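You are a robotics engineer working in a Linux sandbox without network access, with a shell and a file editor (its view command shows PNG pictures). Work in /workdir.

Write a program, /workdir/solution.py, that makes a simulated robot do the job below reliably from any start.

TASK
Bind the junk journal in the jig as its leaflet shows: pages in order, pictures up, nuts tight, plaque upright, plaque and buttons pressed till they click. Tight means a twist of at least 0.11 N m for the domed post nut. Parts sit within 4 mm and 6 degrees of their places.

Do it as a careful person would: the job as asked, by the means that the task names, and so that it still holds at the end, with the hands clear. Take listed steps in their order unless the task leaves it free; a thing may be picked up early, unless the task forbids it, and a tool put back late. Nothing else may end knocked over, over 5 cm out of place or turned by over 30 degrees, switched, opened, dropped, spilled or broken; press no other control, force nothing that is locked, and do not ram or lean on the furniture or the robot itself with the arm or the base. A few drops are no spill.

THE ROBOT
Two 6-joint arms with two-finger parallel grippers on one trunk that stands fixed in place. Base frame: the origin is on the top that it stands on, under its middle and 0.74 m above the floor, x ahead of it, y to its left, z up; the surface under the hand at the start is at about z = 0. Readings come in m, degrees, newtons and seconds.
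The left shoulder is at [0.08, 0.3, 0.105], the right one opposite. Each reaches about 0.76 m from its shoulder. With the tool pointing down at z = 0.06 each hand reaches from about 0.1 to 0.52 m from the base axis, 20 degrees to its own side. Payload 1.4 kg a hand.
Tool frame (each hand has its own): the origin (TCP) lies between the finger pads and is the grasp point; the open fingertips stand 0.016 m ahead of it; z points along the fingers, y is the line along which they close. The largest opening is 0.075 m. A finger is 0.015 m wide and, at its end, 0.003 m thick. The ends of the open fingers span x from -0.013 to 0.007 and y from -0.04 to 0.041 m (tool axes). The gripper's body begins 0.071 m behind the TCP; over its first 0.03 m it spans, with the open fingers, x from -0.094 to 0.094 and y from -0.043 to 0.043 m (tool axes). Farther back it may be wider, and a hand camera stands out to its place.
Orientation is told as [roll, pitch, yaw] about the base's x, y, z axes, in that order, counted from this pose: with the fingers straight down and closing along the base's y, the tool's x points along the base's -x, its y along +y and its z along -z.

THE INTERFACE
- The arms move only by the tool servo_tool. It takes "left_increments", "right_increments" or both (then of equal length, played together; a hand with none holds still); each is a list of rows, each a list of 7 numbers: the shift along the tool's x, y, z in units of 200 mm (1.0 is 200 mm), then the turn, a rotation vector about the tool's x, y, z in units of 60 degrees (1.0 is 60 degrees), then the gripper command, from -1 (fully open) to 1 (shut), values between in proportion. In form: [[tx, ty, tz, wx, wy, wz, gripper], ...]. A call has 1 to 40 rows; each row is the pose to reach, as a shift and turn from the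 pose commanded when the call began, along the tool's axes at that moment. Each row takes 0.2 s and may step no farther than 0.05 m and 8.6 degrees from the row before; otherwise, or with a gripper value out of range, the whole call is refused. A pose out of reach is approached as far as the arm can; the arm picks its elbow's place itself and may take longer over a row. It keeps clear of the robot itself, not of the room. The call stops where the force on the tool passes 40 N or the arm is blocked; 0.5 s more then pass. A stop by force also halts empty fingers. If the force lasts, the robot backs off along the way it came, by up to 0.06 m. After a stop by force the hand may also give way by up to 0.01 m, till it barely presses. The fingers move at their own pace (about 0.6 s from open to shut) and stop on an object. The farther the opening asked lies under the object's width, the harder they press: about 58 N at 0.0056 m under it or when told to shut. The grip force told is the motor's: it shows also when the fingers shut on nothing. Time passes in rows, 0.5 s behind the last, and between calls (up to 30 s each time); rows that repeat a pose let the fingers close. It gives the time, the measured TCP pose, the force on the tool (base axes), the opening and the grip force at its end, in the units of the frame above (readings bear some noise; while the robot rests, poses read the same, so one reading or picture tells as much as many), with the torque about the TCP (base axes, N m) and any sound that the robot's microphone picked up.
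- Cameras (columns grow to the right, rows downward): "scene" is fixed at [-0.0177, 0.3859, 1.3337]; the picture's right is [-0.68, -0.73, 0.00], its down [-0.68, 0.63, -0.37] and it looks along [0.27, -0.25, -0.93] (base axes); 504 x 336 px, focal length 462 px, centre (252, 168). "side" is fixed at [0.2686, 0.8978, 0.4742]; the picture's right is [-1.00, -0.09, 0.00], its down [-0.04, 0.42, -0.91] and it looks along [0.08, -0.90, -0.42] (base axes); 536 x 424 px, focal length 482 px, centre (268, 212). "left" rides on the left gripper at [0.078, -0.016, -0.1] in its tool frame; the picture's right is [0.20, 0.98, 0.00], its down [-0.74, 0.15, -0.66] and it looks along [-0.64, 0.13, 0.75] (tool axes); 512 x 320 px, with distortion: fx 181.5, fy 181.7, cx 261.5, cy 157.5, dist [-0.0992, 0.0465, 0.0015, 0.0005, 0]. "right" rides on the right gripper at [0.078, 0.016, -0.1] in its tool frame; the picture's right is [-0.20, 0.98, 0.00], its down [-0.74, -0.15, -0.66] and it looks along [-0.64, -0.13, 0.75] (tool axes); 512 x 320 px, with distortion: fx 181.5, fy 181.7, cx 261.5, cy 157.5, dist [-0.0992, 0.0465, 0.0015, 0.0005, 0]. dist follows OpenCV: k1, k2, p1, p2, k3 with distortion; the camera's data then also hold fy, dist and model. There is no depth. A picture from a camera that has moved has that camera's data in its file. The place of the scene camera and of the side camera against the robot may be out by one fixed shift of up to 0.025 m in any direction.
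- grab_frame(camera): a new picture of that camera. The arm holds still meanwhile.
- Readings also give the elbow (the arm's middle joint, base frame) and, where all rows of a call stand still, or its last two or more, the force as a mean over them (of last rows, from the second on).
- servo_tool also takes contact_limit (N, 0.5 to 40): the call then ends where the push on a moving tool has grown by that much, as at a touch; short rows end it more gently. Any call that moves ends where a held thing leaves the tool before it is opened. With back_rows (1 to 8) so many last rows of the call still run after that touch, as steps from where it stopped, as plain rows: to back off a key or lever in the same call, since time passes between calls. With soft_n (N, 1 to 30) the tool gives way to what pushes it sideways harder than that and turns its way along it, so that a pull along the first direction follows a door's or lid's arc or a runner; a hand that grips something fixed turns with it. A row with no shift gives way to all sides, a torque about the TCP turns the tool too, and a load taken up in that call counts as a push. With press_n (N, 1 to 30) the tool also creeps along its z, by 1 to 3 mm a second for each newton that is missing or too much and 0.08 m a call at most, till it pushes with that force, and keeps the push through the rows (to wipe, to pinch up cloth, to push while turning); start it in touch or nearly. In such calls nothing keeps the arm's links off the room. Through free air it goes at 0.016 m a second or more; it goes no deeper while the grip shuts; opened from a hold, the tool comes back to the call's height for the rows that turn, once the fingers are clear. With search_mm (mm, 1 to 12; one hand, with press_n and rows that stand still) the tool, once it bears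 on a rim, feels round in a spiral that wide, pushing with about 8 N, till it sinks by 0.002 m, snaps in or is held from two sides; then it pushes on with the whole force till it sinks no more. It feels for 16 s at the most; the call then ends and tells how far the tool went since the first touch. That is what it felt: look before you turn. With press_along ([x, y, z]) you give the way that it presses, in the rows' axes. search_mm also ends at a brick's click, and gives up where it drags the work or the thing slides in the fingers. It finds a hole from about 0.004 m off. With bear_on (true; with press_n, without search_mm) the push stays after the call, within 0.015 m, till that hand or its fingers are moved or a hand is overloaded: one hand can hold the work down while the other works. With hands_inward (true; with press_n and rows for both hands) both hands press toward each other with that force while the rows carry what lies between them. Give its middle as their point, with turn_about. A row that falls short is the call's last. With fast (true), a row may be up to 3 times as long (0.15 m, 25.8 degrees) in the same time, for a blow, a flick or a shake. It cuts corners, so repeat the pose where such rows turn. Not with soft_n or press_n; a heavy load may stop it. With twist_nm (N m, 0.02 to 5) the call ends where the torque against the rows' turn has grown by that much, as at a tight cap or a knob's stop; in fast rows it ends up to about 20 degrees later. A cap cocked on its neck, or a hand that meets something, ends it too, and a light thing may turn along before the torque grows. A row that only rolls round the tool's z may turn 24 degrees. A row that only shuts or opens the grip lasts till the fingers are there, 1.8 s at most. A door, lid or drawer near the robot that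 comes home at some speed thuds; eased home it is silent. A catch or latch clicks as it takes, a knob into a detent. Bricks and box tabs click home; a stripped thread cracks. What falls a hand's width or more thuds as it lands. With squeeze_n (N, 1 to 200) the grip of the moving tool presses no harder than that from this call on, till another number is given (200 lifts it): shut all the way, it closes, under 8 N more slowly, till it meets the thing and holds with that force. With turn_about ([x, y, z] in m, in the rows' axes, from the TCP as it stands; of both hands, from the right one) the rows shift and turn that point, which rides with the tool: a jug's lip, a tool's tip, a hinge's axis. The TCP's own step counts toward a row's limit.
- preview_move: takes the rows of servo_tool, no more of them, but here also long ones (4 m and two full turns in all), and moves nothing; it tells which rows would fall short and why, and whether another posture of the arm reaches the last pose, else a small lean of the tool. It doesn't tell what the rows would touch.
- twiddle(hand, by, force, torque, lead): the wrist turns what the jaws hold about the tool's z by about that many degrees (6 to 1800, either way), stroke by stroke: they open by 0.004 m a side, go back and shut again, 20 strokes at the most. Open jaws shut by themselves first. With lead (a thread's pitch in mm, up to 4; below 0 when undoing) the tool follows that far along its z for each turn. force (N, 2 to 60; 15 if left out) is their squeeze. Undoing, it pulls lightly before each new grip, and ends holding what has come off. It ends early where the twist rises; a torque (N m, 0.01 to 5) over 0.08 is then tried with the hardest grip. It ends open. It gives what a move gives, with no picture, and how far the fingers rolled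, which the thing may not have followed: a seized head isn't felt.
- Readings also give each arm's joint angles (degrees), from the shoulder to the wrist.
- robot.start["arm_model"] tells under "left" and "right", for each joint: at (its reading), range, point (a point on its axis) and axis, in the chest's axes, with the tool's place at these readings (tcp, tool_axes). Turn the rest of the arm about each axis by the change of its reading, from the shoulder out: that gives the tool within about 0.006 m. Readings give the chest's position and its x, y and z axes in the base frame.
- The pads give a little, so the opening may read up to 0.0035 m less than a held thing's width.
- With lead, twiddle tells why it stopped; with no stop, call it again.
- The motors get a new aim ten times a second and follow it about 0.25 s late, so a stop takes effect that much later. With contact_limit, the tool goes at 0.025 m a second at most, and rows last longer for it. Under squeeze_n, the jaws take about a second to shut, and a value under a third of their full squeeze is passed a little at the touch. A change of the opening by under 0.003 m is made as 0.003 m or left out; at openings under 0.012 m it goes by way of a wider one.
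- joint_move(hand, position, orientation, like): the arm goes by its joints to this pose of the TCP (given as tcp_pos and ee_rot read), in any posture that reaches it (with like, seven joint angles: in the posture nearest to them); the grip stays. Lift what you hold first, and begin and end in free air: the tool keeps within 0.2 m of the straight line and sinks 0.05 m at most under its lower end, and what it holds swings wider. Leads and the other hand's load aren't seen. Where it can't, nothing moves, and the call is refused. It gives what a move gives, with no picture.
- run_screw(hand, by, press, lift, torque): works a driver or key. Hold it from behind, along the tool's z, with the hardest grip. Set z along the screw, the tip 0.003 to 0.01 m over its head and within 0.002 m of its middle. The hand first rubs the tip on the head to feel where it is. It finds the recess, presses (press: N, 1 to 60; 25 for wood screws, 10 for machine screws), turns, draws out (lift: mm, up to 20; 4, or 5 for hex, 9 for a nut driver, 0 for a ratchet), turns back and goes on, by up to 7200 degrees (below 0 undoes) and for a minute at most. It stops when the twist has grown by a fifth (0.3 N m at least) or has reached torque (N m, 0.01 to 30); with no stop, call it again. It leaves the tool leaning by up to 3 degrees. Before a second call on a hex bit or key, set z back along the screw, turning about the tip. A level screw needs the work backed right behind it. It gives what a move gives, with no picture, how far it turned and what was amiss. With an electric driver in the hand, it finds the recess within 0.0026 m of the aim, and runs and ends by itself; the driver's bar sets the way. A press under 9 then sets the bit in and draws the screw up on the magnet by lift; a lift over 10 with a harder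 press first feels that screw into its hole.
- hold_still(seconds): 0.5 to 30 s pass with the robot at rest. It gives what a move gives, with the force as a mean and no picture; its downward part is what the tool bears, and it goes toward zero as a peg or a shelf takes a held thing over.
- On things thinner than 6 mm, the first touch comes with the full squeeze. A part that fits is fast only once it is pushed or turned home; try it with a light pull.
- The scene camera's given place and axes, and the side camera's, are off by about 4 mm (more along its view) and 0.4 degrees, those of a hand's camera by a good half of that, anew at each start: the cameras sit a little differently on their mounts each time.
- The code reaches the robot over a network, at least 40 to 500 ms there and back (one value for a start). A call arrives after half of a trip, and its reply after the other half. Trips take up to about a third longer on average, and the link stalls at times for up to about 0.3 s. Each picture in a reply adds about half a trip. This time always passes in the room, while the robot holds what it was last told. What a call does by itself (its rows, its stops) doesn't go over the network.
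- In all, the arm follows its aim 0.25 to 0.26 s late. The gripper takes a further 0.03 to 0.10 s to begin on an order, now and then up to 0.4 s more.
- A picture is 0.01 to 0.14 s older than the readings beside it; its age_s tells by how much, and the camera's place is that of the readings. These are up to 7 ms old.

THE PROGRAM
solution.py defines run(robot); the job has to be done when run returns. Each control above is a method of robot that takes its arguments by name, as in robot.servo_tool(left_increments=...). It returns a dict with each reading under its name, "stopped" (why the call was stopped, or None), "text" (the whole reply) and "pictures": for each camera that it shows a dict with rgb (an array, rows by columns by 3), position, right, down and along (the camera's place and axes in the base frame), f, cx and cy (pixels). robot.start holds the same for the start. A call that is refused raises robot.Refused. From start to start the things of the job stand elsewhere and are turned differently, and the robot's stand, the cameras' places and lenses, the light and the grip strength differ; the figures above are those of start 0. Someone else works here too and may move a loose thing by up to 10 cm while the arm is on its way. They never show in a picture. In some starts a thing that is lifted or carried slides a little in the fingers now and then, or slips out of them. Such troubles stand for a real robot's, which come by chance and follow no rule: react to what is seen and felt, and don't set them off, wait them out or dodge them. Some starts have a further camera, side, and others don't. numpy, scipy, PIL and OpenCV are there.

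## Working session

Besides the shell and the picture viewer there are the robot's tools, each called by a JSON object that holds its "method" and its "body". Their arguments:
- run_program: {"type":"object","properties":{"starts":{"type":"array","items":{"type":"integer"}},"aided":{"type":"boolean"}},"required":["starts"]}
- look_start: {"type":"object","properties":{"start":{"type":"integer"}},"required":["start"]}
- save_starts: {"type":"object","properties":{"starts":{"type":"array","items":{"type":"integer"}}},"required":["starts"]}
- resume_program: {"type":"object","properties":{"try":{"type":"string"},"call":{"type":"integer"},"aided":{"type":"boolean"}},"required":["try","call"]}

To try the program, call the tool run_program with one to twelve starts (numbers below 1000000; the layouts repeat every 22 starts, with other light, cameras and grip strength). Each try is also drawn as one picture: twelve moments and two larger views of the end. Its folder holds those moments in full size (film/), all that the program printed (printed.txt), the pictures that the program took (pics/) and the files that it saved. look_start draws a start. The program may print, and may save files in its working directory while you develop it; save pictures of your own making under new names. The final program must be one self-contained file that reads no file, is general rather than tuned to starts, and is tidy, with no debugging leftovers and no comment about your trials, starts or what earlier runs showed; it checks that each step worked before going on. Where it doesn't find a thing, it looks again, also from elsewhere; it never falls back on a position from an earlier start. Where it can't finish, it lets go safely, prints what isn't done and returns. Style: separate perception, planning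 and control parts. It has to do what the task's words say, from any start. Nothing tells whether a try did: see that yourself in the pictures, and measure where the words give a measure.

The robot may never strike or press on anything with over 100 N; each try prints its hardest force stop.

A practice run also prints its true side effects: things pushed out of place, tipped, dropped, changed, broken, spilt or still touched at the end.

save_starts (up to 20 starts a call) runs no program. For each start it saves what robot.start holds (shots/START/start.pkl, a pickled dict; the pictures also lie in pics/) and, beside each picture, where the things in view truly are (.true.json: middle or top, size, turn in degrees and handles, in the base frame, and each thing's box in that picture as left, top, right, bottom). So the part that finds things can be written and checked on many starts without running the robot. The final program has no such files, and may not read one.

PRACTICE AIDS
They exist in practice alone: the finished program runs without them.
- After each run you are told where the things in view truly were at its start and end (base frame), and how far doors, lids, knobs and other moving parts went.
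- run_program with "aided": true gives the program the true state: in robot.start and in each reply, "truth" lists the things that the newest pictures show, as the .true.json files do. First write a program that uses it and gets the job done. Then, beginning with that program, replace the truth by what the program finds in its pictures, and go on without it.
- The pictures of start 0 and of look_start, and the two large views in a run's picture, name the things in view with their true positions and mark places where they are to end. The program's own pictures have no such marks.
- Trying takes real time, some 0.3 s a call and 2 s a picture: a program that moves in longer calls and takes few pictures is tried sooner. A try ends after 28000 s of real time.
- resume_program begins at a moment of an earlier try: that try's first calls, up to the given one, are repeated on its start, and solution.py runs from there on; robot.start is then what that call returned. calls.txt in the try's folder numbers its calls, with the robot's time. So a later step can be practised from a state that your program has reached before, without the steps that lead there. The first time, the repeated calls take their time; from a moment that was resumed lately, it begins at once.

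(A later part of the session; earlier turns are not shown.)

```bash
cd /workdir; cat src/c_things_small.py; cat dev.py | head -120; cat stub_full.py build.py
```

```text
# =============================================================================
# Perception: the small parts, and all that is known of the bench
# =============================================================================

SEARCH_AREA = np.array([[-0.26, 0.215], [-0.22, 0.345]])
TRAY_SIZE = np.array([0.24, 0.15, 0.008])
TRAY_SEATS = [("strip", (0.045, 0.045, 0.016)), ("washer", (0.085, -0.035, 0.017)), ("washer", (0.04, -0.035, 0.017))]
PART_SIZES = {"strip": (0.142, 0.022, 0.004), "washer": (0.018, 0.018, 0.002), "nut": (0.02, 0.02, 0.0175),
              "button": (0.02, 0.02, 0.007), "plaque": (0.024, 0.052, 0.008)}
LOOKS = {"strip": "strip", "washer": "brass", "nut": "brass", "button": "button", "plaque": "plaque"}
PART_MATCH = 0.17
PART_COUNTS = {"strip": 1, "brass": 4, "button": 2, "plaque": 1}

# How dark the plaque's face is, by the millimetre, as it looks when upright.
GREETINGS = np.array([[float(c) for c in row] for row in """
10000000000000000000000000000000000000000000011
10000000000000000000000000000000000000000000011
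10000112110000000000000000111000000000000000011
10001234321000000000000111232100000000000000001
10012354432110000000111233343100100111111100001
10013553332222222222222576443222221233222211001
10014642123555555545655797664466643566656531001
10014653235677888789875786676688966888878741001
10013665556655798679864686676788866889878842001
10012478755543576456643565565666654799766631001
10001368633321233223322233333333322477533211001
10001466421110111111110111111111111465211100001
10001243210000000000000000000000001232100000001
10000111100000000000000000000000000111000000001
10000000000000000000000000000000000000000000001
10000000000000000000000000000000000000000000001
11000000000000000000000000000000000000000001111
""".split()], np.float32)[::-1, ::-1]


class Part(NamedTuple):
    """A small part and the pose of the middle of its underside."""
    kind: str
    T: np.ndarray


class Hint(NamedTuple):
    """Something on the table that looks like a part: what it looks like, how much so, and how good the view was."""
    look: str
    strength: float
    T: np.ndarray
    quality: float


def part_shape(kind):
    size = PART_SIZES[kind]
    middle = size[2] / 2 * Z
    if kind == "strip":
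        return [Block(middle, size, (80, 55, 48))] + [Round((x, 0, size[2]), 0.0057, 2e-5, UNKNOWN) for x in POSTS[:, 0]]
    if kind == "washer":
        return [Round(middle, size[0], size[2], (150, 120, 50), by_hue=True), Round(2 * middle, 0.0058, 2e-5, UNKNOWN)]
    if kind == "nut":
        return [Round(z * Z, diameter, height, (160, 115, 45), by_hue=True)
                for z, diameter, height in ((0.009, 0.02, 0.009), (0.00225, 0.013, 0.0045), (0.0148, 0.0085, 0.0026))]
    if kind == "button":
        return [Round(middle, size[0], size[2], (25, 100, 105), by_hue=True)]
    return [Block(middle, size, (75, 45, 35), (215, 205, 185))]


def part_middle(part):
    return apply(part.T, PART_SIZES[part.kind][2] / 2 * Z)


def tilt_of(T):
    """Degrees by which the z axis is off the vertical."""
    return float(np.degrees(np.arccos(np.clip(T[2, 2], -1, 1))))


def tray_shape():
    return [Block(TRAY_SIZE[2] / 2 * Z, TRAY_SIZE, (205, 145, 85), by_hue=True)]


class Bench:
    """What is known of the things on the table."""

    def __init__(self, jig):
        self.jig, self.rack, self.tray = jig, None, None
        self.leans = dict.fromkeys(range(len(SLOTS)), LEAN)
        self.laid, self.mounted, self.hints = [], [], []

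    def without_last(self):  #DBG
        b = __import__("copy").copy(self); b.mounted = b.mounted[:-1]; return b  #DBG
    def sheet_in(self, slot):
        return self.rack @ slot_pose(slot, self.leans[slot])

    def solids(self):
        """Poses and shapes of the jig, the rack and the parts on the journal."""
        rack = [] if self.rack is None else [(self.rack, rack_shape(self.leans))]
        return [(self.jig, jig_shape(self.laid)), *rack, *((part.T, part_shape(part.kind)) for part in self.mounted)]

    def ground(self, points):
        """Height of what lies flat under the points: the table, the tray or the jig's clamps."""
        x, y = np.abs(np.moveaxis(apply(inverse(self.jig), points), -1, 0))[:2]
        on_tray = (np.abs(apply(inverse(self.tray), points)[..., :2]) < TRAY_SIZE[:2] / 2).all(-1)
        return np.maximum(TRAY_SIZE[2] * on_tray, 0.004 * ((x < 0.105) & (y < 0.011)))

    def forget(self, look, point, radius=0.013):
        self.hints = [hint for hint in self.hints if hint.look != look or norm((hint.T[:3, 3] - point)[:2]) > radius]

    def expect(self, part):
        """Notes that a part is known to lie there."""
        self.forget(LOOKS[part.kind], part_middle(part))
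        self.hints.append(Hint(LOOKS[part.kind], 5.0, level(pose(part_middle(part), part.T[:3, :3]), part.T[2, 3] + 0.008), 9.0))

    def take_in(self, view):
        """Takes over the hints of a view, wherever it shows the table about as well as the earlier views did."""
        round_about = 0.011 * np.array([X, Y, -X, -Y]) + 0.003 * Z
        self.hints = [hint for hint in self.hints if view_quality(view, self, hint.T[:3, 3] + round_about).min() < 0.7 * hint.quality]
        self.hints += [new for new in spot_parts(view, self)
                       if all(old.look != new.look or norm((old.T - new.T)[:2, 3]) > 0.013 for old in self.hints)]

    def tray_parts(self):
        return [Part(kind, self.tray @ pose(seat)) for kind, seat in TRAY_SEATS]

    def likely_hints(self):
        """The strongest hints, as many of each look as there are parts still to be mounted."""
        left = Counter(PART_COUNTS) - Counter(LOOKS[part.kind] for part in self.mounted)
        ranked = sorted((hint for hint in self.hints if hint.strength > 1.3), key=lambda hint: -hint.strength)
        return [hint for look, count in left.items() for hint in [hint for hint in ranked if hint.look == look][:count]]


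def blobs(measure, valid, points, step, threshold):
    """Places where a measure stands out from its surroundings over the size of a small part, and by how many thresholds."""
    weight = valid.astype(np.float32)
    centre, surround = (cv2.GaussianBlur(measure * weight, (0, 0), s / step) / (cv2.GaussianBlur(weight, (0, 0), s / step) + 0.02)
                        for s in (0.004, 0.016))
    rise = (centre - surround) * valid / threshold
    peaks = (rise == ndimage.maximum_filter(rise, int(0.02 / step))) & (rise > 1)
    return [(strength, pose(point)) for strength, point in zip(rise[peaks], points[peaks])]


def lettering(light, valid, points, step):
    """Poses at which the brightness of a plan looks roughly like the plaque's word."""
    size = int(0.052 / step) | 1
    light = cv2.GaussianBlur(light, (0, 0), 0.0008 / step) - cv2.GaussianBlur(light, (0, 0), 0.012 / step)
    best, yaws = np.zeros_like(light), np.zeros_like(light)
    for yaw in range(0, 360, 8):
        M = cv2.getRotationMatrix2D(np.array(GREETINGS.shape[::-1]) / 2 - 0.5, yaw, 0.001 / step)
        M[:, 2] += size // 2 + 0.5 - np.array(GREETINGS.shape[::-1]) / 2
        inside = np.float32(cv2.warpAffine(np.ones_like(GREETINGS), M, (size, size)) > 0.99)
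        word = -cv2.warpAffine(GREETINGS, M, (size, size))
        word = (word - word[inside > 0].mean()) * inside
        mean, square = (cv2.filter2D(image, -1, inside / inside.sum()) for image in (light, light ** 2))
        score = cv2.filter2D(light, -1, word / norm(word)) / np.sqrt((np.abs(square - mean ** 2) + 0.001) * inside.sum())
        yaws[score > best] = yaw
        best = np.maximum(best, score)
    best *= ndimage.minimum_filter(valid, int(0.016 / step))
    peaks = (best == ndimage.maximum_filter(best, int(0.04 / step))) & (best > 0.6)
    return [flat_pose(point, yaw) for point, yaw in zip(points[peaks], yaws[peaks])]


def word_match(view, face):
    """How well the plaque's word is seen on the x-y plane of `face`, leaving out all that a plain stripe would show too."""
    def detail(image):
        image = image - image.mean(-1, keepdims=True)
        return image - image.mean(-2, keepdims=True)

    light = cv2.GaussianBlur(tones(view.plan(face, (0.0101, 0.0261), 0.001)[0])[..., 0], (0, 0), 0.7)
    seen, word = detail(np.lib.stride_tricks.sliding_window_view(light, GREETINGS.shape)), -detail(GREETINGS)
    return float(((seen * word).sum((-1, -2)) / norm(word) / np.sqrt((seen ** 2 + 1e-4).sum((-1, -2)))).max())


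def read_plaque(view, face):
    """How well the word is seen, in thresholds, and the pose of the face turned so that the word reads right."""
    match, face = max(((word_match(view, face @ flat_pose((0, 0, 0), yaw)), face @ flat_pose((0, 0, 0), yaw)) for yaw in (0, 180)),
                      key=lambda found: found[0])
    return match / 0.6, face


def view_quality(view, bench, points):
    """How well the view shows these points near the table: 0 if hidden, 1 from 0.3 m straight above."""
    clear = cast(view.eye, points.reshape(-1, 3), bench.solids(), UNKNOWN)[1].reshape(points.shape[:-1]) > 1.0
    distance = np.linalg.norm(points - view.eye, axis=-1)
    return (clear & view.shows(points)) * 0.3 * (view.eye[2] - points[..., 2]) ** 2 / distance ** 3


def spot_parts(view, bench, step=0.0015):
    """Hints of brass, of buttons and of the plaque on the table round the jig."""
    image, _, points = view.plan(bench.jig @ pose((*SEARCH_AREA.mean(1), 0.01)), np.ptp(SEARCH_AREA, axis=1) / 2, step)
    valid = view_quality(view, bench, points) > 0.3
    if not valid.any():
        return []
    light, warmth, green = np.moveaxis(tones(image), -1, 0)
    found = {"brass": blobs((green - 0.05 * warmth) * (warmth > 0), valid, points, step, 0.06),
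             "button": blobs(green - warmth, valid, points, step, 0.35),
             "plaque": [read_plaque(view, face) for face in lettering(light, valid, points, step)]}
    hints = []
    for look, places in found.items():
        for strength, T in (place for place in places if place[0] > 1):
            ray = view.eye - T[:3, 3]
            raised = shifted(T, ray / ray[2] * bench.ground(T[:3, 3]))
            hints.append(Hint(look, strength, raised, float(view_quality(view, bench, T[None, :3, 3])[0])))
    return hints


def spot_strip(view, bench, near):
    """Hints of the strip on the table round a point."""
    fit = find_on_table(view, part_shape("strip"), [(middle - 0.14, middle + 0.14) for middle in near[:2]], range(0, 180, 6), 6)
    return [Hint("strip", 1 + fit.match, level(fit.T, 0.008), 9.0)] if fit and fit.match > PART_MATCH else []


def resting(bench, kind, T):
    """The pose in which a part rests upright with its middle over T, or leans on an edge there."""
    size, foot = np.array(PART_SIZES[kind]), np.array(list(itertools.product(np.linspace(-1, 1, 9), repeat=2)))
    if size[0] == size[1]:
        foot = foot[np.linalg.norm(foot, axis=1) <= 1]
    foot = np.c_[foot * (0.005 if kind == "nut" else size[:2] / 2 - 0.0015), np.zeros(len(foot))]
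    heights = bench.ground(apply(level(T), foot))
    if kind == "nut" or np.ptp(heights) == 0:
        return level(T, heights.max())
    height, *slope = linprog([1, 0, 0], -np.c_[np.ones(len(foot)), foot[:, :2]], -heights, bounds=[(0, 1), (-1, 1), (-1, 1)]).x
    R = rotation(np.cross(Z, [-slope[0], -slope[1], 1]) * np.sinc(np.arctan(norm(slope)) / np.pi) ** -1 / norm([*slope, 1]))
    return level(T, height + size[2] / 2) @ pose(R=R) @ pose(-size[2] / 2 * Z)


def stances(bench, kind, T):
    """The poses that a part may have if its middle is over T."""
    for seat in bench.tray_parts():
        if seat.kind == kind and norm((seat.T - T)[:2, 3]) < 0.008:
            return [level(T, seat.T[2, 3])]
    upright = resting(bench, kind, T)
    if kind != "nut":
        return [upright]
    lying = [flat_pose(0.01 * Z, yaw) @ pose(R=turn(Y, 90)) @ pose(-0.009 * Z) for yaw in range(0, 360, 30)]
    return [upright] + [level(T, float(bench.ground(T[:3, 3]))) @ side for side in lying]


def surroundings(bench):
    return [*bench.solids(), (bench.tray, tray_shape())]


def refit_part(view, bench, part, shift, rise, tilt, yaw, tries=300):
    """Fits a lying part, given the doubts about its place, its height, its tilt and its yaw."""
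    middle = PART_SIZES[part.kind][2] / 2 * Z
    yaw = 0 if PART_SIZES[part.kind][0] == PART_SIZES[part.kind][1] and tilt_of(part.T) < 1 else yaw
    loose = freedoms((shift, shift, rise), (tilt, tilt, yaw), part.T[:3, :3].T, middle)
    return Fit([view], part_shape(part.kind), part.T, loose, surroundings(bench), TABLE).search(tries, pixels=2.5)


def find_tray(view, bench):
    x, y = bench.jig[:2, 3]
    return find_on_table(view, tray_shape(), ((x - 0.15, x + 0.15), (y + 0.13, y + 0.28)), range(-42, 55, 6), 8)


def has_hole(view, washer):
    """Whether the middle of a round brass part is darker and less yellow than its rim, as it is on a washer."""
    face = washer @ pose(PART_SIZES["washer"][2] * Z)
    image, _, points = view.plan(face, (0.008, 0.008), 0.0005)
    radius = np.linalg.norm(points - face[:3, 3], axis=-1)
    light, _, green = tones(image)[radius < 0.002].mean(0) - np.median(tones(image)[np.abs(radius - 0.0065) < 0.001], axis=0)
    return light < 0 and green < -0.065


def knurl_evidence(view, nut):
    """Above 0 where the stripes that a nut shows when it lies on its side run along the axis of this pose."""
    middle = part_middle(Part("nut", nut))
    facing = unit(view.eye - middle)
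    across = unit(np.cross(nut[:3, 2], facing))
    image, _, points = view.plan(pose(middle, np.stack([across, np.cross(facing, across), facing], 1)), (0.008, 0.008), 0.0005)
    a, b = (slope[np.linalg.norm(points - middle, axis=-1) < 0.007] for slope in np.gradient(tones(image)[..., 0]))
    weight = 1 / (np.hypot(a, b) + 0.02)
    return float(weight @ (a * a - b * b) / (weight @ (a * a + b * b) + 1e-9)) - 0.33


def locate_lying(view, bench, kind, T):
    """The best fit of a part of that kind whose middle is near T."""
    fits = []
    for stance in stances(bench, kind, T):
        leans = kind != "nut" and tilt_of(stance) > 1
        fits.append(refit_part(view, bench, Part(kind, stance), 0.003, 0.002 if leans else 0.0005, 6 * leans, 8))
    return max(fits, key=lambda fit: fit.match + (0.25 * knurl_evidence(view, fit.T) if tilt_of(fit.T) > 70 else 0))


def identify(view, bench, kind, T):
    """The part of that kind which the view shows near T, or None."""
    fit = locate_lying(view, bench, kind, T)
    show(fit, "lying_" + kind, round(tilt_of(fit.T)), fit.T[:3, 3] * 1e3)  #DBG
    part = Part(kind, fit.T)
    if fit.match < PART_MATCH:
        return None
    if LOOKS[kind] == "brass":
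        washer = fit if kind == "washer" else locate_lying(view, bench, "washer", T)
        return part if (washer.match > PART_MATCH and has_hole(view, washer.T)) == (kind == "washer") else None
    if kind == "plaque":
        face = pose(PART_SIZES[kind][2] * Z)
        strength, top = read_plaque(view, part.T @ face)
        return Part(kind, top @ inverse(face)) if strength > 1.2 else None
    return part


def locate_in_hand(view, bench, part, tool, slip=0.0015):
    """Fits a held part, which may lie otherwise between the pads than thought, or have slid."""
    middle = PART_SIZES[part.kind][2] / 2 * Z
    loose = freedoms((slip + 0.0005, 0.0015, slip / 2), (0.5, 1200 * slip, 0 if part.kind in ("nut", "washer", "button") else 0.7),
                     part.T[:3, :3].T @ tool[:3, :3], middle)
    return Fit([view], part_shape(part.kind), part.T, loose, surroundings(bench)).search(600, pixels=2.5)
"""development helpers (not part of the final program)"""
import os,re,pickle,json,time,glob
import numpy as np
np.set_printoptions(precision=4,suppress=True,linewidth=170)
def load(ns,*parts):
    for f in sorted(glob.glob('/workdir/src/*.py')):
        if not parts or os.path.basename(f)[0] in parts: exec(compile(open(f).read(),f,'exec'),ns)
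def start_no(): return int(re.search(r'start(\d+)',os.getcwd()).group(1))
JIG={0:(.315,.135),1:(.245,.05),2:(.355,.15),3:(.335,.15),4:(.285,.095),5:(.33,.165),6:(.335,-.275),7:(.30,-.275),8:(.31,.16),9:(.345,.145),10:(.275,.10),11:(.29,.17),12:(.27,.085),13:(.325,.03),14:(.325,-.17),15:(.28,-.255),16:(.34,.05),17:(.315,.145),18:(.29,.135),19:(.33,.04),20:(.275,.085),21:(.29,.15)}
def truth(s): return json.load(open(f'/workdir/shots/{28 if s%22==6 else s%22}/pics/000_scene.true.json'))['things']
def draw(fit,scale=3,crop=True,pad=15,vi=0):
    import cv2
    v=fit.views[vi];im=cv2.resize(np.clip(v.rgb,0,255).astype(np.uint8)[...,::-1],None,fx=scale,fy=scale,interpolation=cv2.INTER_CUBIC).copy()
    k=0;UV=None
    for e in fit.edges:
        s=fit.support[k:k+len(e)] if len(fit.offsets) else np.zeros(len(e));k+=len(e)
        if e.view is not v: continue
        T=fit.T;UV=v.project(e.local@T[:3,:3].T+T[:3,3])
        for (u,w),q in zip(UV,s): cv2.circle(im,(int((u+.5)*scale),int((w+.5)*scale)),1,(0,255,0) if q>.3 else (0,0,255),-1)
    if crop and UV is not None:
        a=np.maximum(UV.min(0)-pad,0)*scale;b=(UV.max(0)+pad)*scale;im=im[int(a[1]):int(b[1]),int(a[0]):int(b[0])]
    return im
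def sheet(ims,out,cols=4,size=(400,300),labels=None):
    import cv2
    rows=-(-len(ims)//cols);M=np.zeros((rows*size[1],cols*size[0],3),np.uint8)
    for k,im in enumerate(ims):
        if im is None or not im.size: continue
        s=min(size[0]/im.shape[1],size[1]/im.shape[0]);im=cv2.resize(im,(max(1,int(im.shape[1]*s)),max(1,int(im.shape[0]*s))),interpolation=cv2.INTER_AREA if s<1 else cv2.INTER_CUBIC)
        y,x=k//cols*size[1],k%cols*size[0];M[y:y+im.shape[0],x:x+im.shape[1]]=im
        if labels:
            for c,t in(((0,0,0),3),((0,255,255),1)): cv2.putText(M,str(labels[k]),(x+2,y+13),0,.45,c,t)
    cv2.imwrite(out,M)
class Rec:
    """records all calls and replies"""
    def __init__(s,robot): s.r=robot;s.start=robot.start;s.Refused=robot.Refused;s.log=[('start',{},robot.start)]
    def __getattr__(s,n):
        def f(**k):
            r=getattr(s.r,n)(**k);s.log.append((n,k,r));return r
        return f
    def save(s): pickle.dump(s.log,open('rec.pkl','wb'))

class Dbg:
    """debug hooks: log file, drawn fits, call counting"""
    def __init__(s,ns,robot=None):
        s.ns=ns;s.n=0;s.t0=time.process_time();s.f=open('log.txt','a');s.robot=robot;os.makedirs('f',exist_ok=True)
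        ns.update(note=s.note,show=s.show,show_view=s.show_view)
    def note(s,*a):
        r=s.robot
        print(f'[{getattr(r,"calls",0)} {getattr(r,"t",0):.0f}s c{time.process_time()-s.t0:.0f}]',*[f'{x:.3f}' if isinstance(x,float) else (np.round(x,4) if isinstance(x,np.ndarray) else x) for x in a],file=s.f,flush=True)
    def show(s,fit,tag,*a):
        import cv2
        s.n+=1;d=s.ns['difference'](fit.guess,fit.T)
        s.note(f'#{s.n} {tag} match {fit.match:.2f}/{len(fit.offsets)} d',(d[:3]*1e3).round(1),np.degrees(d[3:]).round(1),*[x.round(1) if isinstance(x,np.ndarray) else x for x in a])
        cv2.imwrite(f'f/{s.n:03d}_{tag}.jpg',draw(fit,2,False),[1,88])
        if s.ns['DEV'].get('keep',1):
            g=dict(fit.__dict__);g['views']=[s.slim(v) for v in fit.views];g['edges']=[];g['shape']=s.dump(fit.shape);g['around']=[(T,s.dump(x)) for T,x in fit.around]
            pickle.dump(g,open(f'f/{s.n:03d}.pkl','wb'))
    def dump(s,shape): return [(type(x).__name__,x.__dict__) for x in shape]
    def slim(s,v):
        d=dict(v.__dict__);d['rgb']=v.rgb.astype(np.uint8);d.pop('tones');d['robot_depth']=v.robot_depth.astype(np.float16);return d
    def show_view(s,v,tag,*a):
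        import cv2
        s.n+=1;s.note(f'#{s.n} {tag}',*a);cv2.imwrite(f'f/{s.n:03d}_{tag}.jpg',v.rgb[...,::-1].astype(np.uint8),[1,92])
        if s.ns['DEV'].get('keep',1): pickle.dump(dict(views=[s.slim(v)]),open(f'f/{s.n:03d}.pkl','wb'))
def unview(ns,d):
    import cv2
    v=ns['View'].__new__(ns['View']);v.__dict__.update(d);v.rgb=v.rgb.astype(np.float32);v.tones=ns['tones'](cv2.GaussianBlur(v.rgb,(0,0),.6));v.robot_depth=v.robot_depth.astype(float);return v
def unfit(ns,path):
    g=pickle.load(open(path,'rb'));vs=[unview(ns,d) for d in g['views']]
    if 'shape' not in g: return vs[0]
    def sh(L):
        o=[]
        for n,d in L: x=ns[n].__new__(ns[n]);x.__dict__.update(d);o.append(x)
        return o
    f=ns['Fit'](vs,sh(g['shape']),g['guess'],g['loose'],[(T,sh(x)) for T,x in g['around']],g['behind']);f.x=g['x'];return f
class Count:
    """counts calls and logs the replies' remarks"""
    def __init__(s,robot): s.r=robot;s.start=robot.start;s.Refused=robot.Refused;s.calls=0;s.t=0;s.f=open('replies.txt','a');s.last=robot.start
    def __getattr__(s,n):
        def f(**k):
            r=getattr(s.r,n)(**k);s.calls+=1;s.t=r.get('time_s',s.t);s.last=r
            if n!='grab_frame':
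                h=k.get('hand') or ('left' if 'left_increments' in k else 'right')
                odd=[l for l in r['text'].splitlines() if not re.match(r'(left|right|chest|time)[_ ][a-z_ \']+:',l)]
                print(s.calls,n,h,{a:(len(b) if a.endswith('ments') else b) for a,b in k.items()},'t',s.t,'stop',r['stopped'],'p',r[h+'_tcp_pos'],'F',r[h+'_wrist_force'],'M',r[h+'_wrist_torque'],'o',r[h+'_opening'],r[h+'_gripper_force'],odd,file=s.f,flush=True)
            return r
        return f
def harness(ns,robot,main):
    import traceback
    robot=Count(robot);d=Dbg(ns,robot)
    try: main(robot)
    except Exception:
        t=traceback.format_exc();d.note(t);print(t.splitlines()[-1])
    print('calls',robot.calls,'t',robot.t,'cpu',round(time.process_time()-d.t0))

# ---- checkpoints: the program's state at a call, for resume_program
import io
class _P(pickle.Pickler):
    def __init__(s,f,ns,robot): super().__init__(f);s.ns=ns;s.robot=robot
    def persistent_id(s,o):
        if o is s.robot: return ('robot',)
        if isinstance(o,type) and s.ns.get(o.__name__) is o and not o.__module__.startswith(('scipy','numpy')): return ('class',o.__name__)
class _U(pickle.Unpickler):
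    def __init__(s,f,ns,robot): super().__init__(f);s.ns=ns;s.robot=robot
    def persistent_load(s,p): return s.robot if p[0]=='robot' else s.ns[p[1]]
def save(ns,robot,state,tag):
    os.makedirs('ck',exist_ok=True)
    last=robot.last
    with open(f'ck/{tag}_{robot.calls}.pkl','wb') as f: _P(f,ns,robot).dump(state)
    ns['note']('checkpoint',tag,robot.calls)
def restore(ns,robot,run,tag):
    path=sorted(glob.glob(f'/workdir/runs/{run}/ck/{tag}_*.pkl'))[-1]
    if robot is not None and hasattr(robot,'calls'): robot.calls=int(re.search(r'_(\d+).pkl',path)[1])
    return _U(open(path,'rb'),ns,robot).load()
import os;os.environ['OPENBLAS_NUM_THREADS']='1'
import sys;sys.path.insert(0,'/workdir')
import dev
DEV={}
dev.load(globals());cv2.setNumThreads(1)
whole=run
def main(robot):
    DEV['checkpoint']=lambda state,tag:dev.save(globals(),robot,state,tag)
    whole(robot)
def run(robot): dev.harness(globals(),robot,main)
"""concatenates src/*.py without the #DBG lines into solution.py"""
import glob,re,sys
parts=[]
for f in sorted(glob.glob('/workdir/src/*.py')):
    parts.append(''.join(l for l in open(f) if not l.rstrip().endswith('#DBG')).strip('\n'))
s='\n\n\n'.join(parts)+'\n'
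compile(s,'solution.py','exec')
assert not re.search(r'\b(note|show|show_view)\(|DEV|DBG',s),re.findall(r'.*(?:\b(?:note|show|show_view)\(|DEV|DBG).*',s)
open(sys.argv[1] if len(sys.argv)>1 else '/workdir/solution.py','w').write(s);print(len(s.splitlines()),'lines')
```

```bash
cd /workdir; cat t42.py; cat dry.py | head -80; ls shots | wc -l; cat pk.py; cat t41.py
```

```text
import sys,pickle,json,dev,numpy as np,cv2
G={'DEV':{}};dev.load(G);globals().update(G)
class R:
    def __init__(s,st): s.start=st
ims=[];lab=[]
for s in map(int,sys.argv[1:]):
    try: st=pickle.load(open(f'shots/{s}/start.pkl','rb'))
    except Exception: continue
    rig=Rig(R(st));view=rig.scene(st['pictures']['scene'])
    jig=find_on_table(view, jig_shape(), ((0.15, 0.45), (-0.36, 0.24)), [0], 3);b=Bench(jig.T);x,y=jig.T[:2,3]
    rack=find_on_table(view, rack_shape(b.leans), ((x - 0.1, x + 0.19), (y - 0.3, y - 0.16)), range(-30, 31, 6), 6)
    print(s,s%22,'cam',view.eye.round(2),'jig',jig.T[:2,3].round(3),f'{jig.match:.2f}/{len(jig.offsets)}','rack',(rack.T-jig.T)[:2,3].round(3),round(yaw_of(rack.T)),f'{rack.match:.2f}/{len(rack.offsets)}',st['left_tcp_pos'],st['right_tcp_pos'])
    ims.append(view.rgb[...,::-1].astype(np.uint8));lab.append(s)
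dev.sheet(ims,'v/a.png',5,(320,214),lab)
for q in RESTS[16:20]: print(q,forward('left',q)[:3,3],np.vstack(arm_balls(rig.models['left'],q,hand_balls('left',.075))[:2])[:,2].min())
"""fake robot: ideal arms, blank pictures, every fit returns its guess. usage: dry.py START"""
import sys,os,pickle,numpy as np
n=int(sys.argv[1]);d=f'/tmp/dry_start{n}';os.system(f'rm -rf {d}');os.makedirs(d);os.chdir(d)
ns={};exec(open('/workdir/solution.py').read(),ns);globals().update({k:v for k,v in ns.items() if k[0]!='_'})
FLAKY=float(sys.argv[2]) if len(sys.argv)>2 else 0;np.random.seed(int(sys.argv[3]) if len(sys.argv)>3 else 0)
class Fake:
    class Refused(Exception):pass
    def __init__(s):
        s.start=pickle.load(open(f'/workdir/shots/{n}/start.pkl','rb'));s.T={h:forward(h,joints_read(h,s.start)) for h in HANDS};s.o={h:.075 for h in HANDS};s.t=0
        s.M={h:inverse(s.T[h])@told_pose(s.start['pictures'][h]) for h in HANDS}
    def reply(s):
        r={'stopped':None,'text':'','time_s':round(s.t,1)}
        for h in HANDS:
            T=s.T[h];q=joints_for(h,T)
            r.update({h+'_tcp_pos':T[:3,3].round(4),h+'_ee_rot':Rotation.from_matrix(T[:3,:3]@TOOL_DOWN).as_euler('xyz',degrees=True),h+'_joint angles':np.insert(q,2,0),h+'_opening':s.o[h],h+'_wrist_force':[0,0,0],h+'_mean force':[0,0,0],h+'_wrist_torque':[0,0,0],h+'_gripper_force':(0 if s.o[h]>1e-6 else 58 if s.t>40 else 40)})
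        return r
    def servo_tool(s,**k):
        for h in HANDS:
            R=k.get(h+'_increments')
            if R:
                assert len(R)<=40;T0=s.T[h]
                for r in R:
                    T=T0@nudge(np.r_[np.array(r[:3])*.2,np.radians(np.array(r[3:6])*60)]);a=apart(s.T[h],T);assert a[0]<.05 and a[1]<8.6,a;s.T[h]=T;assert joint_room(joints_for(h,T))>-1,joints_for(h,T)
                s.o[h]=.075*(1-R[-1][6])/2;s.t+=.2*len(R)+.5
        r=s.reply();s.n=getattr(s,'n',0)+1
        if 'twist_nm' in k and s.n%7<5: r['stopped']='the torque grew by the amount asked'
        if s.n%3==0: r['text']='heard: snap'
        if FLAKY and np.random.rand()<FLAKY: r['stopped']='blocked'
        return r
    def joint_move(s,**k): return s.reply()
    def hold_still(s,**k): return s.reply()
    def twiddle(s,**k): return s.reply()
    def grab_frame(s,camera):
        p=dict(s.start['pictures'][camera])
        if camera in HANDS:
            C=s.T[camera]@s.M[camera];p.update(position=C[:3,3],right=C[:3,0],down=C[:3,1],along=C[:3,2])
        return {'pictures':{camera:p},'time_s':s.t}
F=ns['Fit'];S=F.search
def search(s,*a,**k):
    if s.views[0].f[0]>300: return S(s,*a,**k)
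    s.find_edges(3);m=sum(len(e) for e in s.edges);s.likeness=np.ones(m);s.offsets=np.zeros(m);return s
F.search=search
def tray(s): s.bench.tray=s.bench.jig@flat_pose((0.06,.2,0),0)
def find(s,kind):
    b=s.bench;n=len(b.mounted);s.look(Sight(jig_points(b),Z,20,(.2,.3)))
    return b.tray_parts()[n] if n<3 else Part(kind,b.jig@flat_pose((-.14,.0+.01*n,0),0))
ns['Lookout'].find_tray=tray;ns['Lookout'].find=find
P=ns['Piece'];pk=P.pick
def pick(s,part,grasp):
    a=s.place.arms[grasp.hold.hand];fake.w=grasp.width-.001;pk(s,part,grasp)
P.pick=pick
fake=Fake();rp=fake.reply;fake.w=0
def reply():
    r=rp()
    for h in HANDS: r[h+'_opening']=max(r[h+'_opening'],fake.w)
    return r
fake.reply=reply
if os.environ.get('FEW'): ns['LEAFLET_ORDER'][:]=ns['LEAFLET_ORDER'][-2:]
ns['run'](fake)
43
import sys,re,glob
for d in sorted(glob.glob(f'runs/{sys.argv[1]}_start*')):
    out=[];cur=None
    for l in open(d+'/log.txt'):
        m=re.match(r'\[(\d+) \d+s c\d+\] (.*)',l)
        if not m: continue
        t=m.group(2)
        if re.match(r'#\d+ held_(strip|washer|nut|plaque|button)',t):
            kind=re.search(r'held_(\w+)',t).group(1);mt=re.search(r'match ([\d.]+)',t).group(1)
        if t.startswith('rim'):
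            cur=[kind,mt,float(t.split()[1]),[]];out.append(cur)
        if t.startswith('peck') and cur:
            v=re.findall(r'\[([^\]]*)\]',t);cur[3].append([float(x) for x in v[1].split()])
    print(d[-7:],' | '.join(f"{k[:3]} r{r:.1f} n{len(p)} ({p[-1][0]:.1f},{p[-1][1]:.1f},{p[-1][2]:.1f})" for k,mt,r,p in out if p))
import pickle,numpy as np
np.set_printoptions(precision=2,suppress=True,linewidth=150)
R=[c for c in pickle.load(open('/tmp/rows.pkl','rb')) if c['ok'] and c['rim']>-5]
A=[];b=[]
for c in R:
    a=np.radians(c['yaw']);x=np.array([np.cos(a),np.sin(a)]);y=np.array([np.sin(a),-np.cos(a)])
    post=c['kind'] in('strip','washer','nut');s=1 if c['hand']=='left' else -1
    ys=np.median([k['h'][1] for k in R if k['run']==c['run']])
    for k in (0,1):
        e=np.eye(2)[k]
        A.append([*(e*post),*(e*(not post)),x[k],y[k],y[k]*s,x[k]*(c['rim']+1.2),y[k]*(c['h'][1]-ys)]);b.append(c['land'][k])
A=np.array(A);b=np.array(b);p,*_=np.linalg.lstsq(A,b,rcond=None);r=b-A@p
print('post xy, stud xy, tool x, tool y, tool y*s, rim, inhand y');print(p);print(np.sqrt(np.diag(np.linalg.inv(A.T@A)))*r.std());print(b.std(),np.sqrt((b**2).mean()),r.std())
# aim -> landed
import collections
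D=collections.defaultdict(list)
for c in pickle.load(open('/tmp/rows.pkl','rb')):
    P=np.array(c['p']);d=(P[:,1]-P[:,0])
    miss=d[:,2]>-1.2
    if miss.sum()>=3: print(c['run'][-2:],c['n'],c['kind'][:3],'first',d[0,:2],'bias',d[miss][1:,:2].mean(0),'sd',d[miss][1:,:2].std(0),'z',d[miss][:,2].mean().round(1),'aim sd',P[:,0,:2].std(0), 'land sd',P[miss][:,1,:2].std(0))
```

```bash
cd /workdir; cat src/b_vision.py | sed -n 1,420p
```

```text
# =============================================================================
# Perception: pictures, shapes, and fitting a shape to its edges
# =============================================================================

UNKNOWN = (np.nan, np.nan, np.nan)


def tones(rgb):
    """Log brightness, warmth and greenness of colours; shadows change only the first."""
    r, g, b = np.moveaxis(np.log(np.asarray(rgb, np.float32) + 12), -1, 0)
    return np.stack([(r + g + b) / 3, r - b, 1.5 * (g - (r + b) / 2)], -1)


def sample(image, uv):
    """Bilinear samples of an image at pixel positions (..., 2)."""
    flat = np.asarray(uv, np.float32).reshape(-1, 2)
    count = len(flat)
    grid = np.resize(flat, (count // 512 + 1, 512, 2))
    out = cv2.remap(image, grid, None, cv2.INTER_LINEAR, borderMode=cv2.BORDER_REPLICATE)
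    return out.reshape((-1,) + image.shape[2:])[:count].reshape(np.shape(uv)[:-1] + image.shape[2:])


def told_pose(picture):
    axes = np.stack([picture["right"], picture["down"], picture["along"]], 1)
    return pose(picture["position"], Rotation.from_matrix(axes).as_matrix())


class View:
    """One picture, its lens, the camera's pose T, and how far off the robot's own parts hide things in it."""

    def __init__(self, picture, T, robot_balls):
        self.rgb = np.ascontiguousarray(picture["rgb"], np.float32)
        self.tones = tones(cv2.GaussianBlur(self.rgb, (0, 0), 0.6))
        self.f = np.array([picture["f"], picture.get("fy", picture["f"])], float)
        self.centre = np.array([picture["cx"], picture["cy"]], float)
        self.lens = np.array(picture.get("dist", np.zeros(5)), float)
        self.size = np.array(self.rgb.shape[1::-1])
        self.T = T
        u, v = np.meshgrid(*(np.arange(1, n + 2, 3) for n in self.size))
        along = self.rays(np.stack([u, v], -1)) @ (robot_balls[:, :3] - self.eye).T
        inside = robot_balls[:, 3] ** 2 - ((robot_balls[:, :3] - self.eye) ** 2).sum(1) + along ** 2
        entry = along - np.sqrt(np.maximum(inside, 0))
        self.robot_depth = np.where((inside > 0) & (entry > 0.012), entry, 9.0).min(1).reshape(u.shape)

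    @property
    def eye(self):
        return self.T[:3, 3]

    def project(self, points):
        d = (np.asarray(points, float) - self.eye) @ self.T[:3, :3]
        depth = np.maximum(d[..., 2], 1e-3)
        x, y = np.clip(d[..., 0] / depth, -3, 3), np.clip(d[..., 1] / depth, -3, 3)
        k1, k2, p1, p2, k3 = self.lens
        r2 = x * x + y * y
        gain = 1 + r2 * (k1 + r2 * (k2 + r2 * k3))
        return np.stack([x * gain + 2 * p1 * x * y + p2 * (r2 + 2 * x * x),
                         y * gain + p1 * (r2 + 2 * y * y) + 2 * p2 * x * y], -1) * self.f + self.centre

    def rays(self, uv):
        K = np.array([[self.f[0], 0, self.centre[0]], [0, self.f[1], self.centre[1]], [0, 0, 1]])
        xy = cv2.undistortPointsIter(np.asarray(uv, float).reshape(-1, 1, 2), K, self.lens, None, None,
                                     (cv2.TERM_CRITERIA_COUNT, 20, 0))[:, 0]
        return unit(np.c_[xy, np.ones(len(xy))] @ self.T[:3, :3].T)

    def on_level(self, uv, height):
        rays = self.rays(uv)
        return self.eye + rays * ((height - self.eye[2]) / rays[:, 2])[:, None]

    def open_at(self, uv, distance, border=3):
        """Whether something that far off would be seen at these pixels."""
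        cell = np.clip(uv, 0, self.size - 1).astype(int) // 3
        within = ((uv >= border) & (uv <= self.size - 1 - border)).all(-1)
        return within & (self.robot_depth[cell[..., 1], cell[..., 0]] > distance + 0.004)

    def shows(self, points, border=3):
        return self.open_at(self.project(points), np.linalg.norm(points - self.eye, axis=-1), border)

    def plan(self, T, half, step):
        """The picture as seen square on to the x-y plane of T: rows along x, columns along y."""
        x, y = (np.arange(-round(h / step), round(h / step) + 1) * step for h in half)
        points = apply(T, np.stack(np.broadcast_arrays(x[:, None], y[None], 0.0), -1))
        return sample(self.rgb, self.project(points)), self.shows(points, 1), points


class Block:
    """A box of one colour; `top` is that of its +z face. Edges that are found `by_hue` ignore shadows and gloss."""

    rim = False

    def __init__(self, centre, size, colour, top=None, R=None, edges=True, by_hue=False):
        self.T, self.half = pose(centre, R), np.asarray(size, float) / 2
        self.tones, self.edges, self.by_hue = tones([colour, top or colour]), edges, by_hue

    def outline(self, eye, spacing):
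        points, tangents = [], []
        for a in range(3):
            count = int(2 * self.half[a] / spacing)
            b, c = (a + 1) % 3, (a + 2) % 3
            for sb in (-1, 1):
                for sc in (-1, 1):
                    if count and (sb * eye[b] > self.half[b] or sc * eye[c] > self.half[c]):
                        p = np.zeros((count, 3))
                        p[:, a] = ((np.arange(count) + 0.5) / count * 2 - 1) * self.half[a]
                        p[:, b], p[:, c] = sb * self.half[b], sc * self.half[c]
                        points.append(p)
                        tangents.append(np.tile(np.eye(3)[a], (count, 1)))
        return points, tangents

    def hit(self, eye, rays):
        """Where rays from the eye enter, in ray lengths, and whether that is on the top."""
        with np.errstate(divide="ignore", invalid="ignore"):
            a, b = (-self.half - eye) / rays, (self.half - eye) / rays
        near, far = np.minimum(a, b), np.maximum(a, b)
        entry = near.max(1)
        return np.where((entry < far.min(1)) & (entry > 0), entry, np.inf), (near[:, 2] >= entry) & (eye[2] > 0)


class Card(Block):
    """A thin sheet whose cut edge is a light line."""

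    rim = True

    def outline(self, eye, spacing):
        points, tangents = [], []
        for a in (0, 1):
            count = int(2 * self.half[a] / spacing) + 1
            for side in (-1, 1):
                p = np.zeros((count, 3))
                p[:, a] = ((np.arange(count) + 0.5) / count * 2 - 1) * self.half[a]
                p[:, 1 - a] = side * self.half[1 - a]
                p[:, 2] = 0 if side * eye[1 - a] > self.half[1 - a] else np.sign(eye[2]) * self.half[2]
                points.append(p)
                tangents.append(np.tile(np.eye(3)[a], (count, 1)))
        return points, tangents


class Frame(Card):
    """A light line that is printed round a rectangle."""

    def hit(self, eye, rays):
        return np.full(len(rays), np.inf), np.zeros(len(rays), bool)

    def outline(self, eye, spacing):
        return super().outline(eye, spacing) if eye[2] > 0 else ([], [])


class Wedge(Block):
    """A box whose top rises along x by `slope`; `size` gives its height in the middle."""

    def __init__(self, centre, size, slope, colour):
        super().__init__(centre, size, colour)
        self.slope = slope

    def outline(self, eye, spacing):
        points, tangents = super().outline(eye - Z * self.slope * eye[0], spacing)
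        for p, t in zip(points, tangents):
            share = (p[:, 2] / self.half[2] + 1) / 2
            p[:, 2] += share * self.slope * p[:, 0]
            t[:, 2] += share * self.slope * t[:, 0]
        return points, tangents

    def hit(self, eye, rays):
        shear = np.eye(3) - self.slope * np.outer(Z, X)
        deep = Block((0, 0, 0), 2 * self.half + Z, UNKNOWN)
        entry, top = deep.hit(shear @ eye + Z / 2, rays @ shear.T)
        above = eye[2] + np.where(np.isfinite(entry), entry, 0) * rays[:, 2] > -self.half[2]
        return np.where(above, entry, np.inf), top


class Round(Block):
    """An upright cylinder."""

    def __init__(self, centre, diameter, height, colour, by_hue=False):
        super().__init__(centre, (diameter, diameter, height), colour, by_hue=by_hue)

    def outline(self, eye, spacing):
        r, h = self.half[0], self.half[2]
        a = np.linspace(0, 2 * np.pi, max(12, int(2 * np.pi * r / spacing)), endpoint=False)
        ring = np.stack([np.cos(a), np.sin(a), 0 * a], 1)
        levels = (-h, h) if h > 3e-4 else (h,)
        points, tangents = [r * ring + z * Z for z in levels], [np.cross(Z, ring)] * len(levels)
        count, reach = int(2 * h / spacing), np.hypot(eye[0], eye[1])
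        if count and reach > 2 * r:
            for side in (-1, 1):
                b = np.arctan2(eye[1], eye[0]) + side * np.arccos(r / reach)
                z = ((np.arange(count) + 0.5) / count * 2 - 1) * h
                points.append(r * np.array([np.cos(b), np.sin(b), 0]) + z[:, None] * Z)
                tangents.append(np.tile(Z, (count, 1)))
        return points, tangents

    def hit(self, eye, rays):
        a, b = (rays[:, :2] ** 2).sum(1), rays[:, :2] @ eye[:2]
        with np.errstate(divide="ignore", invalid="ignore"):
            root = np.sqrt(b * b - a * (eye[:2] @ eye[:2] - self.half[0] ** 2))
            low, high = (-self.half[2] - eye[2]) / rays[:, 2], (self.half[2] - eye[2]) / rays[:, 2]
            cap = np.minimum(low, high)
            entry, leave = np.maximum((-b - root) / a, cap), np.minimum((-b + root) / a, np.maximum(low, high))
        return np.where((entry < leave) & (entry > 0), entry, np.inf), (cap >= entry) & (eye[2] > 0)


def cast(eye, points, things, behind):
    """Tones met by the rays from the eye through the points, and how far along; things are (pose, solids)."""
    reach, seen = np.full(len(points), np.inf), np.tile(tones(behind), (len(points), 1))
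    for T, solids in things:
        for solid in solids:
            into = inverse(T @ solid.T)
            t, top = solid.hit(apply(into, eye), (points - eye) @ into[:3, :3].T)
            nearer = t < reach
            reach[nearer], seen[nearer] = t[nearer], solid.tones[top[nearer].astype(int)]
    return seen, reach


class Edges:
    """The edges of a shape that one view should show, with the change of tone expected across each."""

    def __init__(self, view, shape, T, around=(), behind=UNKNOWN, pixels=3.0, hidden_too=False):
        spacing = pixels * norm(T[:3, 3] - view.eye) / view.f[0]
        points, tangents, owner, rim = [np.zeros((0, 3))], [np.zeros((0, 3))], [], []
        for n, solid in enumerate(shape):
            if solid.edges:
                for p, t in zip(*solid.outline(apply(inverse(T @ solid.T), view.eye), spacing)):
                    points.append(apply(solid.T, p))
                    tangents.append(t @ solid.T[:3, :3].T)
                    owner += [n] * len(p)
                    rim += [solid.rim and p[0, 2] == 0] * len(p)
        local, rim = np.vstack(points), np.array(rim, bool)
        points, tangents = apply(T, local), np.vstack(tangents) @ T[:3, :3].T
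        rays = points - view.eye
        distance = np.linalg.norm(rays, axis=1)
        across = unit(np.cross(tangents, rays) + 1e-12) * distance[:, None] / view.f[0]
        side = np.where(rim, 1.5, 0.7)[:, None] * across
        seen, reach = cast(view.eye, np.vstack([points - side, points + side, points]), [(T, shape), *around], behind)
        (before, after, _), reach = np.split(seen, 3), np.split(reach, 3)[2]
        by_hue = np.array([shape[n].by_hue for n in owner], bool)
        weights = np.where(by_hue[:, None], [0, 1, 2], 1).astype(np.float32)
        change = (after - before) * weights
        plain = (np.abs(change).max(1) < 0.02) | (np.isnan(before[:, 0]) & np.isnan(after[:, 0]))
        keep = (reach > np.where(rim, 0.98, 0.996)) & (rim | ~plain) & (hidden_too | view.shows(points))
        uv = view.project(points)
        along = unit(view.project(points + 1e-4 * tangents) - uv + 1e-12)
        normal = np.stack([-along[:, 1], along[:, 0]], 1)
        normal *= np.sign(((view.project(points + across) - uv) * normal).sum(1, keepdims=True))
        self.view, self.local, self.normal, self.rim = view, local[keep], normal[keep], rim[keep]
        self.change = np.where(plain[:, None], 0, change)[keep].astype(np.float32)
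        self.by_hue, self.weights, self.distance = by_hue[keep], weights[keep], distance[keep]

    def __len__(self):
        return len(self.local)

    def likeness(self, change):
        """How well measured changes of tone (points, trials, 3) suit the expected ones: 0 to about 1."""
        expected, change = self.change[:, None], change * self.weights[:, None]
        size = np.sqrt((change ** 2).sum(-1)) + 1e-6
        wanted = np.sqrt((expected ** 2).sum(-1)) + 1e-6
        cosine = np.maximum((change * expected).sum(-1) / (size * wanted), 0)
        known = cosine ** 2 * size / (size + np.minimum(0.25 * wanted, 0.2))
        return np.where(np.isnan(wanted), 0.8 * size / (size + 0.12), known)

    def rim_likeness(self, before, middle, after):
        """The same for a light line, from the brightness on it and on its two sides."""
        rise = np.maximum(middle - np.maximum(before, after), 0) * self.rim[:, None]
        return rise / (rise + 0.07)

    def scores(self, uv, image, width):
        """Likeness at pixel positions (points, trials, 2); hidden ones count as middling."""
        step = width * self.normal[:, None]
        like = self.likeness(sample(image, uv + step) - sample(image, uv - step))
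        if self.rim.any():
            like = np.maximum(like, self.rim_likeness(*(sample(image, uv + k * step)[..., 0] for k in (-1.5, 0, 1.5))))
        return np.where(self.view.open_at(uv, self.distance[:, None], 0), like, 0.15)

    def measure(self, uv, reach):
        """Offset along the normal to the best edge within reach, and its likeness."""
        t = np.arange(-reach - 2.5, reach + 2.51, 0.5)
        along = self.normal[:, ::-1] * [1, -1]
        line = uv[:, None] + t[:, None] * self.normal[:, None]
        colours = sum(sample(self.view.rgb, line + k * along[:, None]) for k in (-1, 0, 1)) / 3
        shade, t, before, after = tones(colours), t[4:-4], colours[:, 2:-6], colours[:, 6:-2]
        contrast = np.where(self.by_hue[:, None, None], np.cross(before, after), after - before)
        step = best_peak(t, np.linalg.norm(contrast, axis=-1), self.likeness(shade[:, 6:-2] - shade[:, 2:-6]))
        light = shade[..., 0]
        line = best_peak(t, colours[:, 4:-4].sum(-1), self.rim_likeness(light[:, :-8], light[:, 4:-4], light[:, 8:]))
        return np.where(line[1] > 0.6 * step[1], [line[0], np.maximum(line[1], step[1])], step)


def best_peak(t, strength, likeness):
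    """Per row: place and likeness of the peak of strength that suits best, near ones preferred."""
    peak = (strength[:, 1:-1] >= strength[:, :-2]) & (strength[:, 1:-1] >= strength[:, 2:])
    best = 1 + np.argmax(likeness[:, 1:-1] * peak * np.exp(-0.5 * (t[1:-1] / t[-1]) ** 2), axis=1)
    rows = np.arange(len(strength))
    a, b, c = (strength[rows, best + k] for k in (-1, 0, 1))
    fine = np.clip((a - c) / np.minimum(2 * (a - 2 * b + c), -1e-6), -0.5, 0.5)
    return t[best] + 0.5 * fine, likeness[rows, best] * peak[rows, best - 1]


def freedoms(shift, degrees, axes=None, pivot=(0, 0, 0)):
    """Expected errors of a pose, as rows of shift and turn: along and about `axes`, turning about `pivot`."""
    axes = np.eye(3) if axes is None else axes
    shifts = [np.r_[s * a, 0, 0, 0] for s, a in zip(np.broadcast_to(shift, 3), axes.T) if s]
    spins = [np.radians(d) * np.r_[np.cross(pivot, a), a] for d, a in zip(np.broadcast_to(degrees, 3), axes.T) if d]
    return np.array(shifts + spins).reshape(-1, 6)


def camera_freedoms(view, T, shift, degrees):
    """The same for an object at T, as they come from a doubt about the camera's pose."""
    return freedoms(shift, degrees, pivot=apply(inverse(T), view.eye))


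class Fit:
    """Fits the pose of a shape to one or more views. `loose` holds the expected errors of the guess."""

    def __init__(self, views, shape, guess, loose, around=(), behind=UNKNOWN):
        self.views, self.shape, self.guess, self.loose = views, shape, guess, loose
        self.around, self.behind = around, behind
        self.x = np.zeros(len(loose))
        self.edges, self.likeness, self.offsets = [], np.zeros(0), np.zeros(0)
        self.information = np.zeros((len(loose), len(loose)))

    @property
    def T(self):
        return self.guess @ nudge(self.x @ self.loose)

    def find_edges(self, pixels):
        found = [Edges(view, self.shape, self.T, self.around, self.behind, pixels) for view in self.views]
        self.edges = [edges for edges in found if len(edges)]

    def pixels(self, edges):
        """Pixel positions of the edge points and their derivatives (points, 2, freedoms)."""
        T = self.T
        moves = self.loose[:, None, :3] + np.cross(self.loose[:, None, 3:], edges.local)
        uv = edges.view.project(apply(T, edges.local))
        return uv, np.moveaxis(edges.view.project(apply(T, edges.local + 0.01 * moves)) - uv, 0, -1) / 0.01

    def search(self, tries=1500, keep=6, pixels=6.0):
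        """Looks widely for the pose, from blurred to sharp, and then refines it."""
        self.find_edges(pixels)
        if not self.edges:
            return self
        rng = np.random.default_rng(0)
        linear = [self.pixels(edges) for edges in self.edges]
        slopes = np.vstack([np.einsum("nik,ni->nk", J, e.normal) for (_, J), e in zip(linear, self.edges)])
        stiffness = slopes.T @ slopes / len(slopes)
        seeds, spread = self.x[None], np.eye(len(self.x))
        for width in (4.0, 3.0, 2.0, 1.4, 1.0):
            if width > 1.5 and np.trace(stiffness) < width ** 2:
                continue
            trials = seeds[np.arange(tries) % len(seeds)]
            trials[len(seeds):] += rng.normal(size=(tries - len(seeds), len(self.x))) @ spread.T
            score = sum(e.scores((uv[..., None] + J @ (trials - self.x).T).transpose(0, 2, 1).astype(np.float32),
                                 cv2.GaussianBlur(e.view.tones, (0, 0), 0.4 * width), width).sum(0)
                        for (uv, J), e in zip(linear, self.edges)) / len(slopes) - 0.003 * (trials ** 2).sum(1)
            order, seeds = np.argsort(-score)[:200], []
            for x in trials[order]:
                if len(seeds) < keep and all((x - s) @ stiffness @ (x - s) > width ** 2 for s in seeds):
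                    seeds.append(x)
            seeds, tries = np.array(seeds), max(tries * 2 // 3, 400)
            spread = np.linalg.cholesky(np.linalg.inv(2 * np.eye(len(self.x)) + stiffness * len(self.x) / width ** 2))
        results = []
        for x in seeds[:3]:
            self.x = x.copy()
            self.refine((2.5, 1.5), pixels)
            results.append((self.match - 0.003 * self.x @ self.x, self.x))
        self.x = max(results, key=lambda result: result[0])[1]
        return self.refine((1.5, 1.5))

    def refine(self, reaches=(4, 3, 2, 1.5, 1.5), pixels=3.0):
        """Draws the shape onto the nearest suitable edges."""
        for n, reach in enumerate(reaches):
            if n % 3 == 0:
                self.find_edges(pixels)
            if not self.edges:
                self.likeness = self.offsets = np.zeros(0)
                return self
            parts = []
            for edges in self.edges:
                uv, J = self.pixels(edges)
                parts.append((np.einsum("nik,ni->nk", J, edges.normal), *edges.measure(uv, reach)))
            slopes, offsets, self.likeness = (np.concatenate(part) for part in zip(*parts))
            step = np.zeros(len(self.x))
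            for scale in (0.6 * reach, 0.4 * reach, 0.3 * reach, 0.3 * reach):
                weight = pixels / 3 * self.likeness ** 2 / (1 + ((offsets - slopes @ step) / scale) ** 2) ** 2
                self.information = slopes.T @ (weight[:, None] * slopes)
                step = np.linalg.solve(self.information + np.eye(len(step)), slopes.T @ (weight * offsets) - self.x)
            self.x, self.offsets = self.x + step, offsets - slopes @ step
        return self

    @property
    def support(self):
        """Per edge point: how well the picture bears it out."""
        return self.likeness * np.exp(-0.5 * (self.offsets / 0.7) ** 2)

    @property
    def match(self):
        return float(self.support.sum() / (len(self.offsets) + 3))


def scan(view, shape, area, yaws, behind, pixels, count=4):
    """The likeliest places of a shape that stands on the table within area ((x0, x1), (y0, y1))."""
    tile, found = 0.15, []
    image = cv2.GaussianBlur(view.tones, (0, 0), 1.0)
    for x, y, yaw in itertools.product(*(np.arange(low + tile / 2, high + tile / 2, tile) for low, high in area), yaws):
        T = flat_pose((x, y, 0), yaw)
        if (T[:3, 3] - view.eye) @ view.T[:3, 2] < 0.1 or np.abs(view.project(T[:3, 3]) / view.size - 0.5).max() > 0.7:
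            continue
        edges = Edges(view, shape, T, behind=behind, pixels=pixels, hidden_too=True)
        steps = np.arange(-tile / 2, tile / 2, max(2.2 * norm(T[:3, 3] - view.eye) / view.f[0], 0.005))
        shifts = np.array([(a, b, 0) for a in steps for b in steps])
        score = edges.scores(view.project(apply(T, edges.local)[:, None] + shifts), image, 2.0).mean(0)
        found += [(score[k], shifted(T, shifts[k])) for k in np.argsort(-score)[:3]]
    places = []
    for _, T in sorted(found, key=lambda item: -item[0]):
        if len(places) < count and all(apart(T, seen)[0] > 0.018 for seen in places):
            places.append(T)
    return places
```

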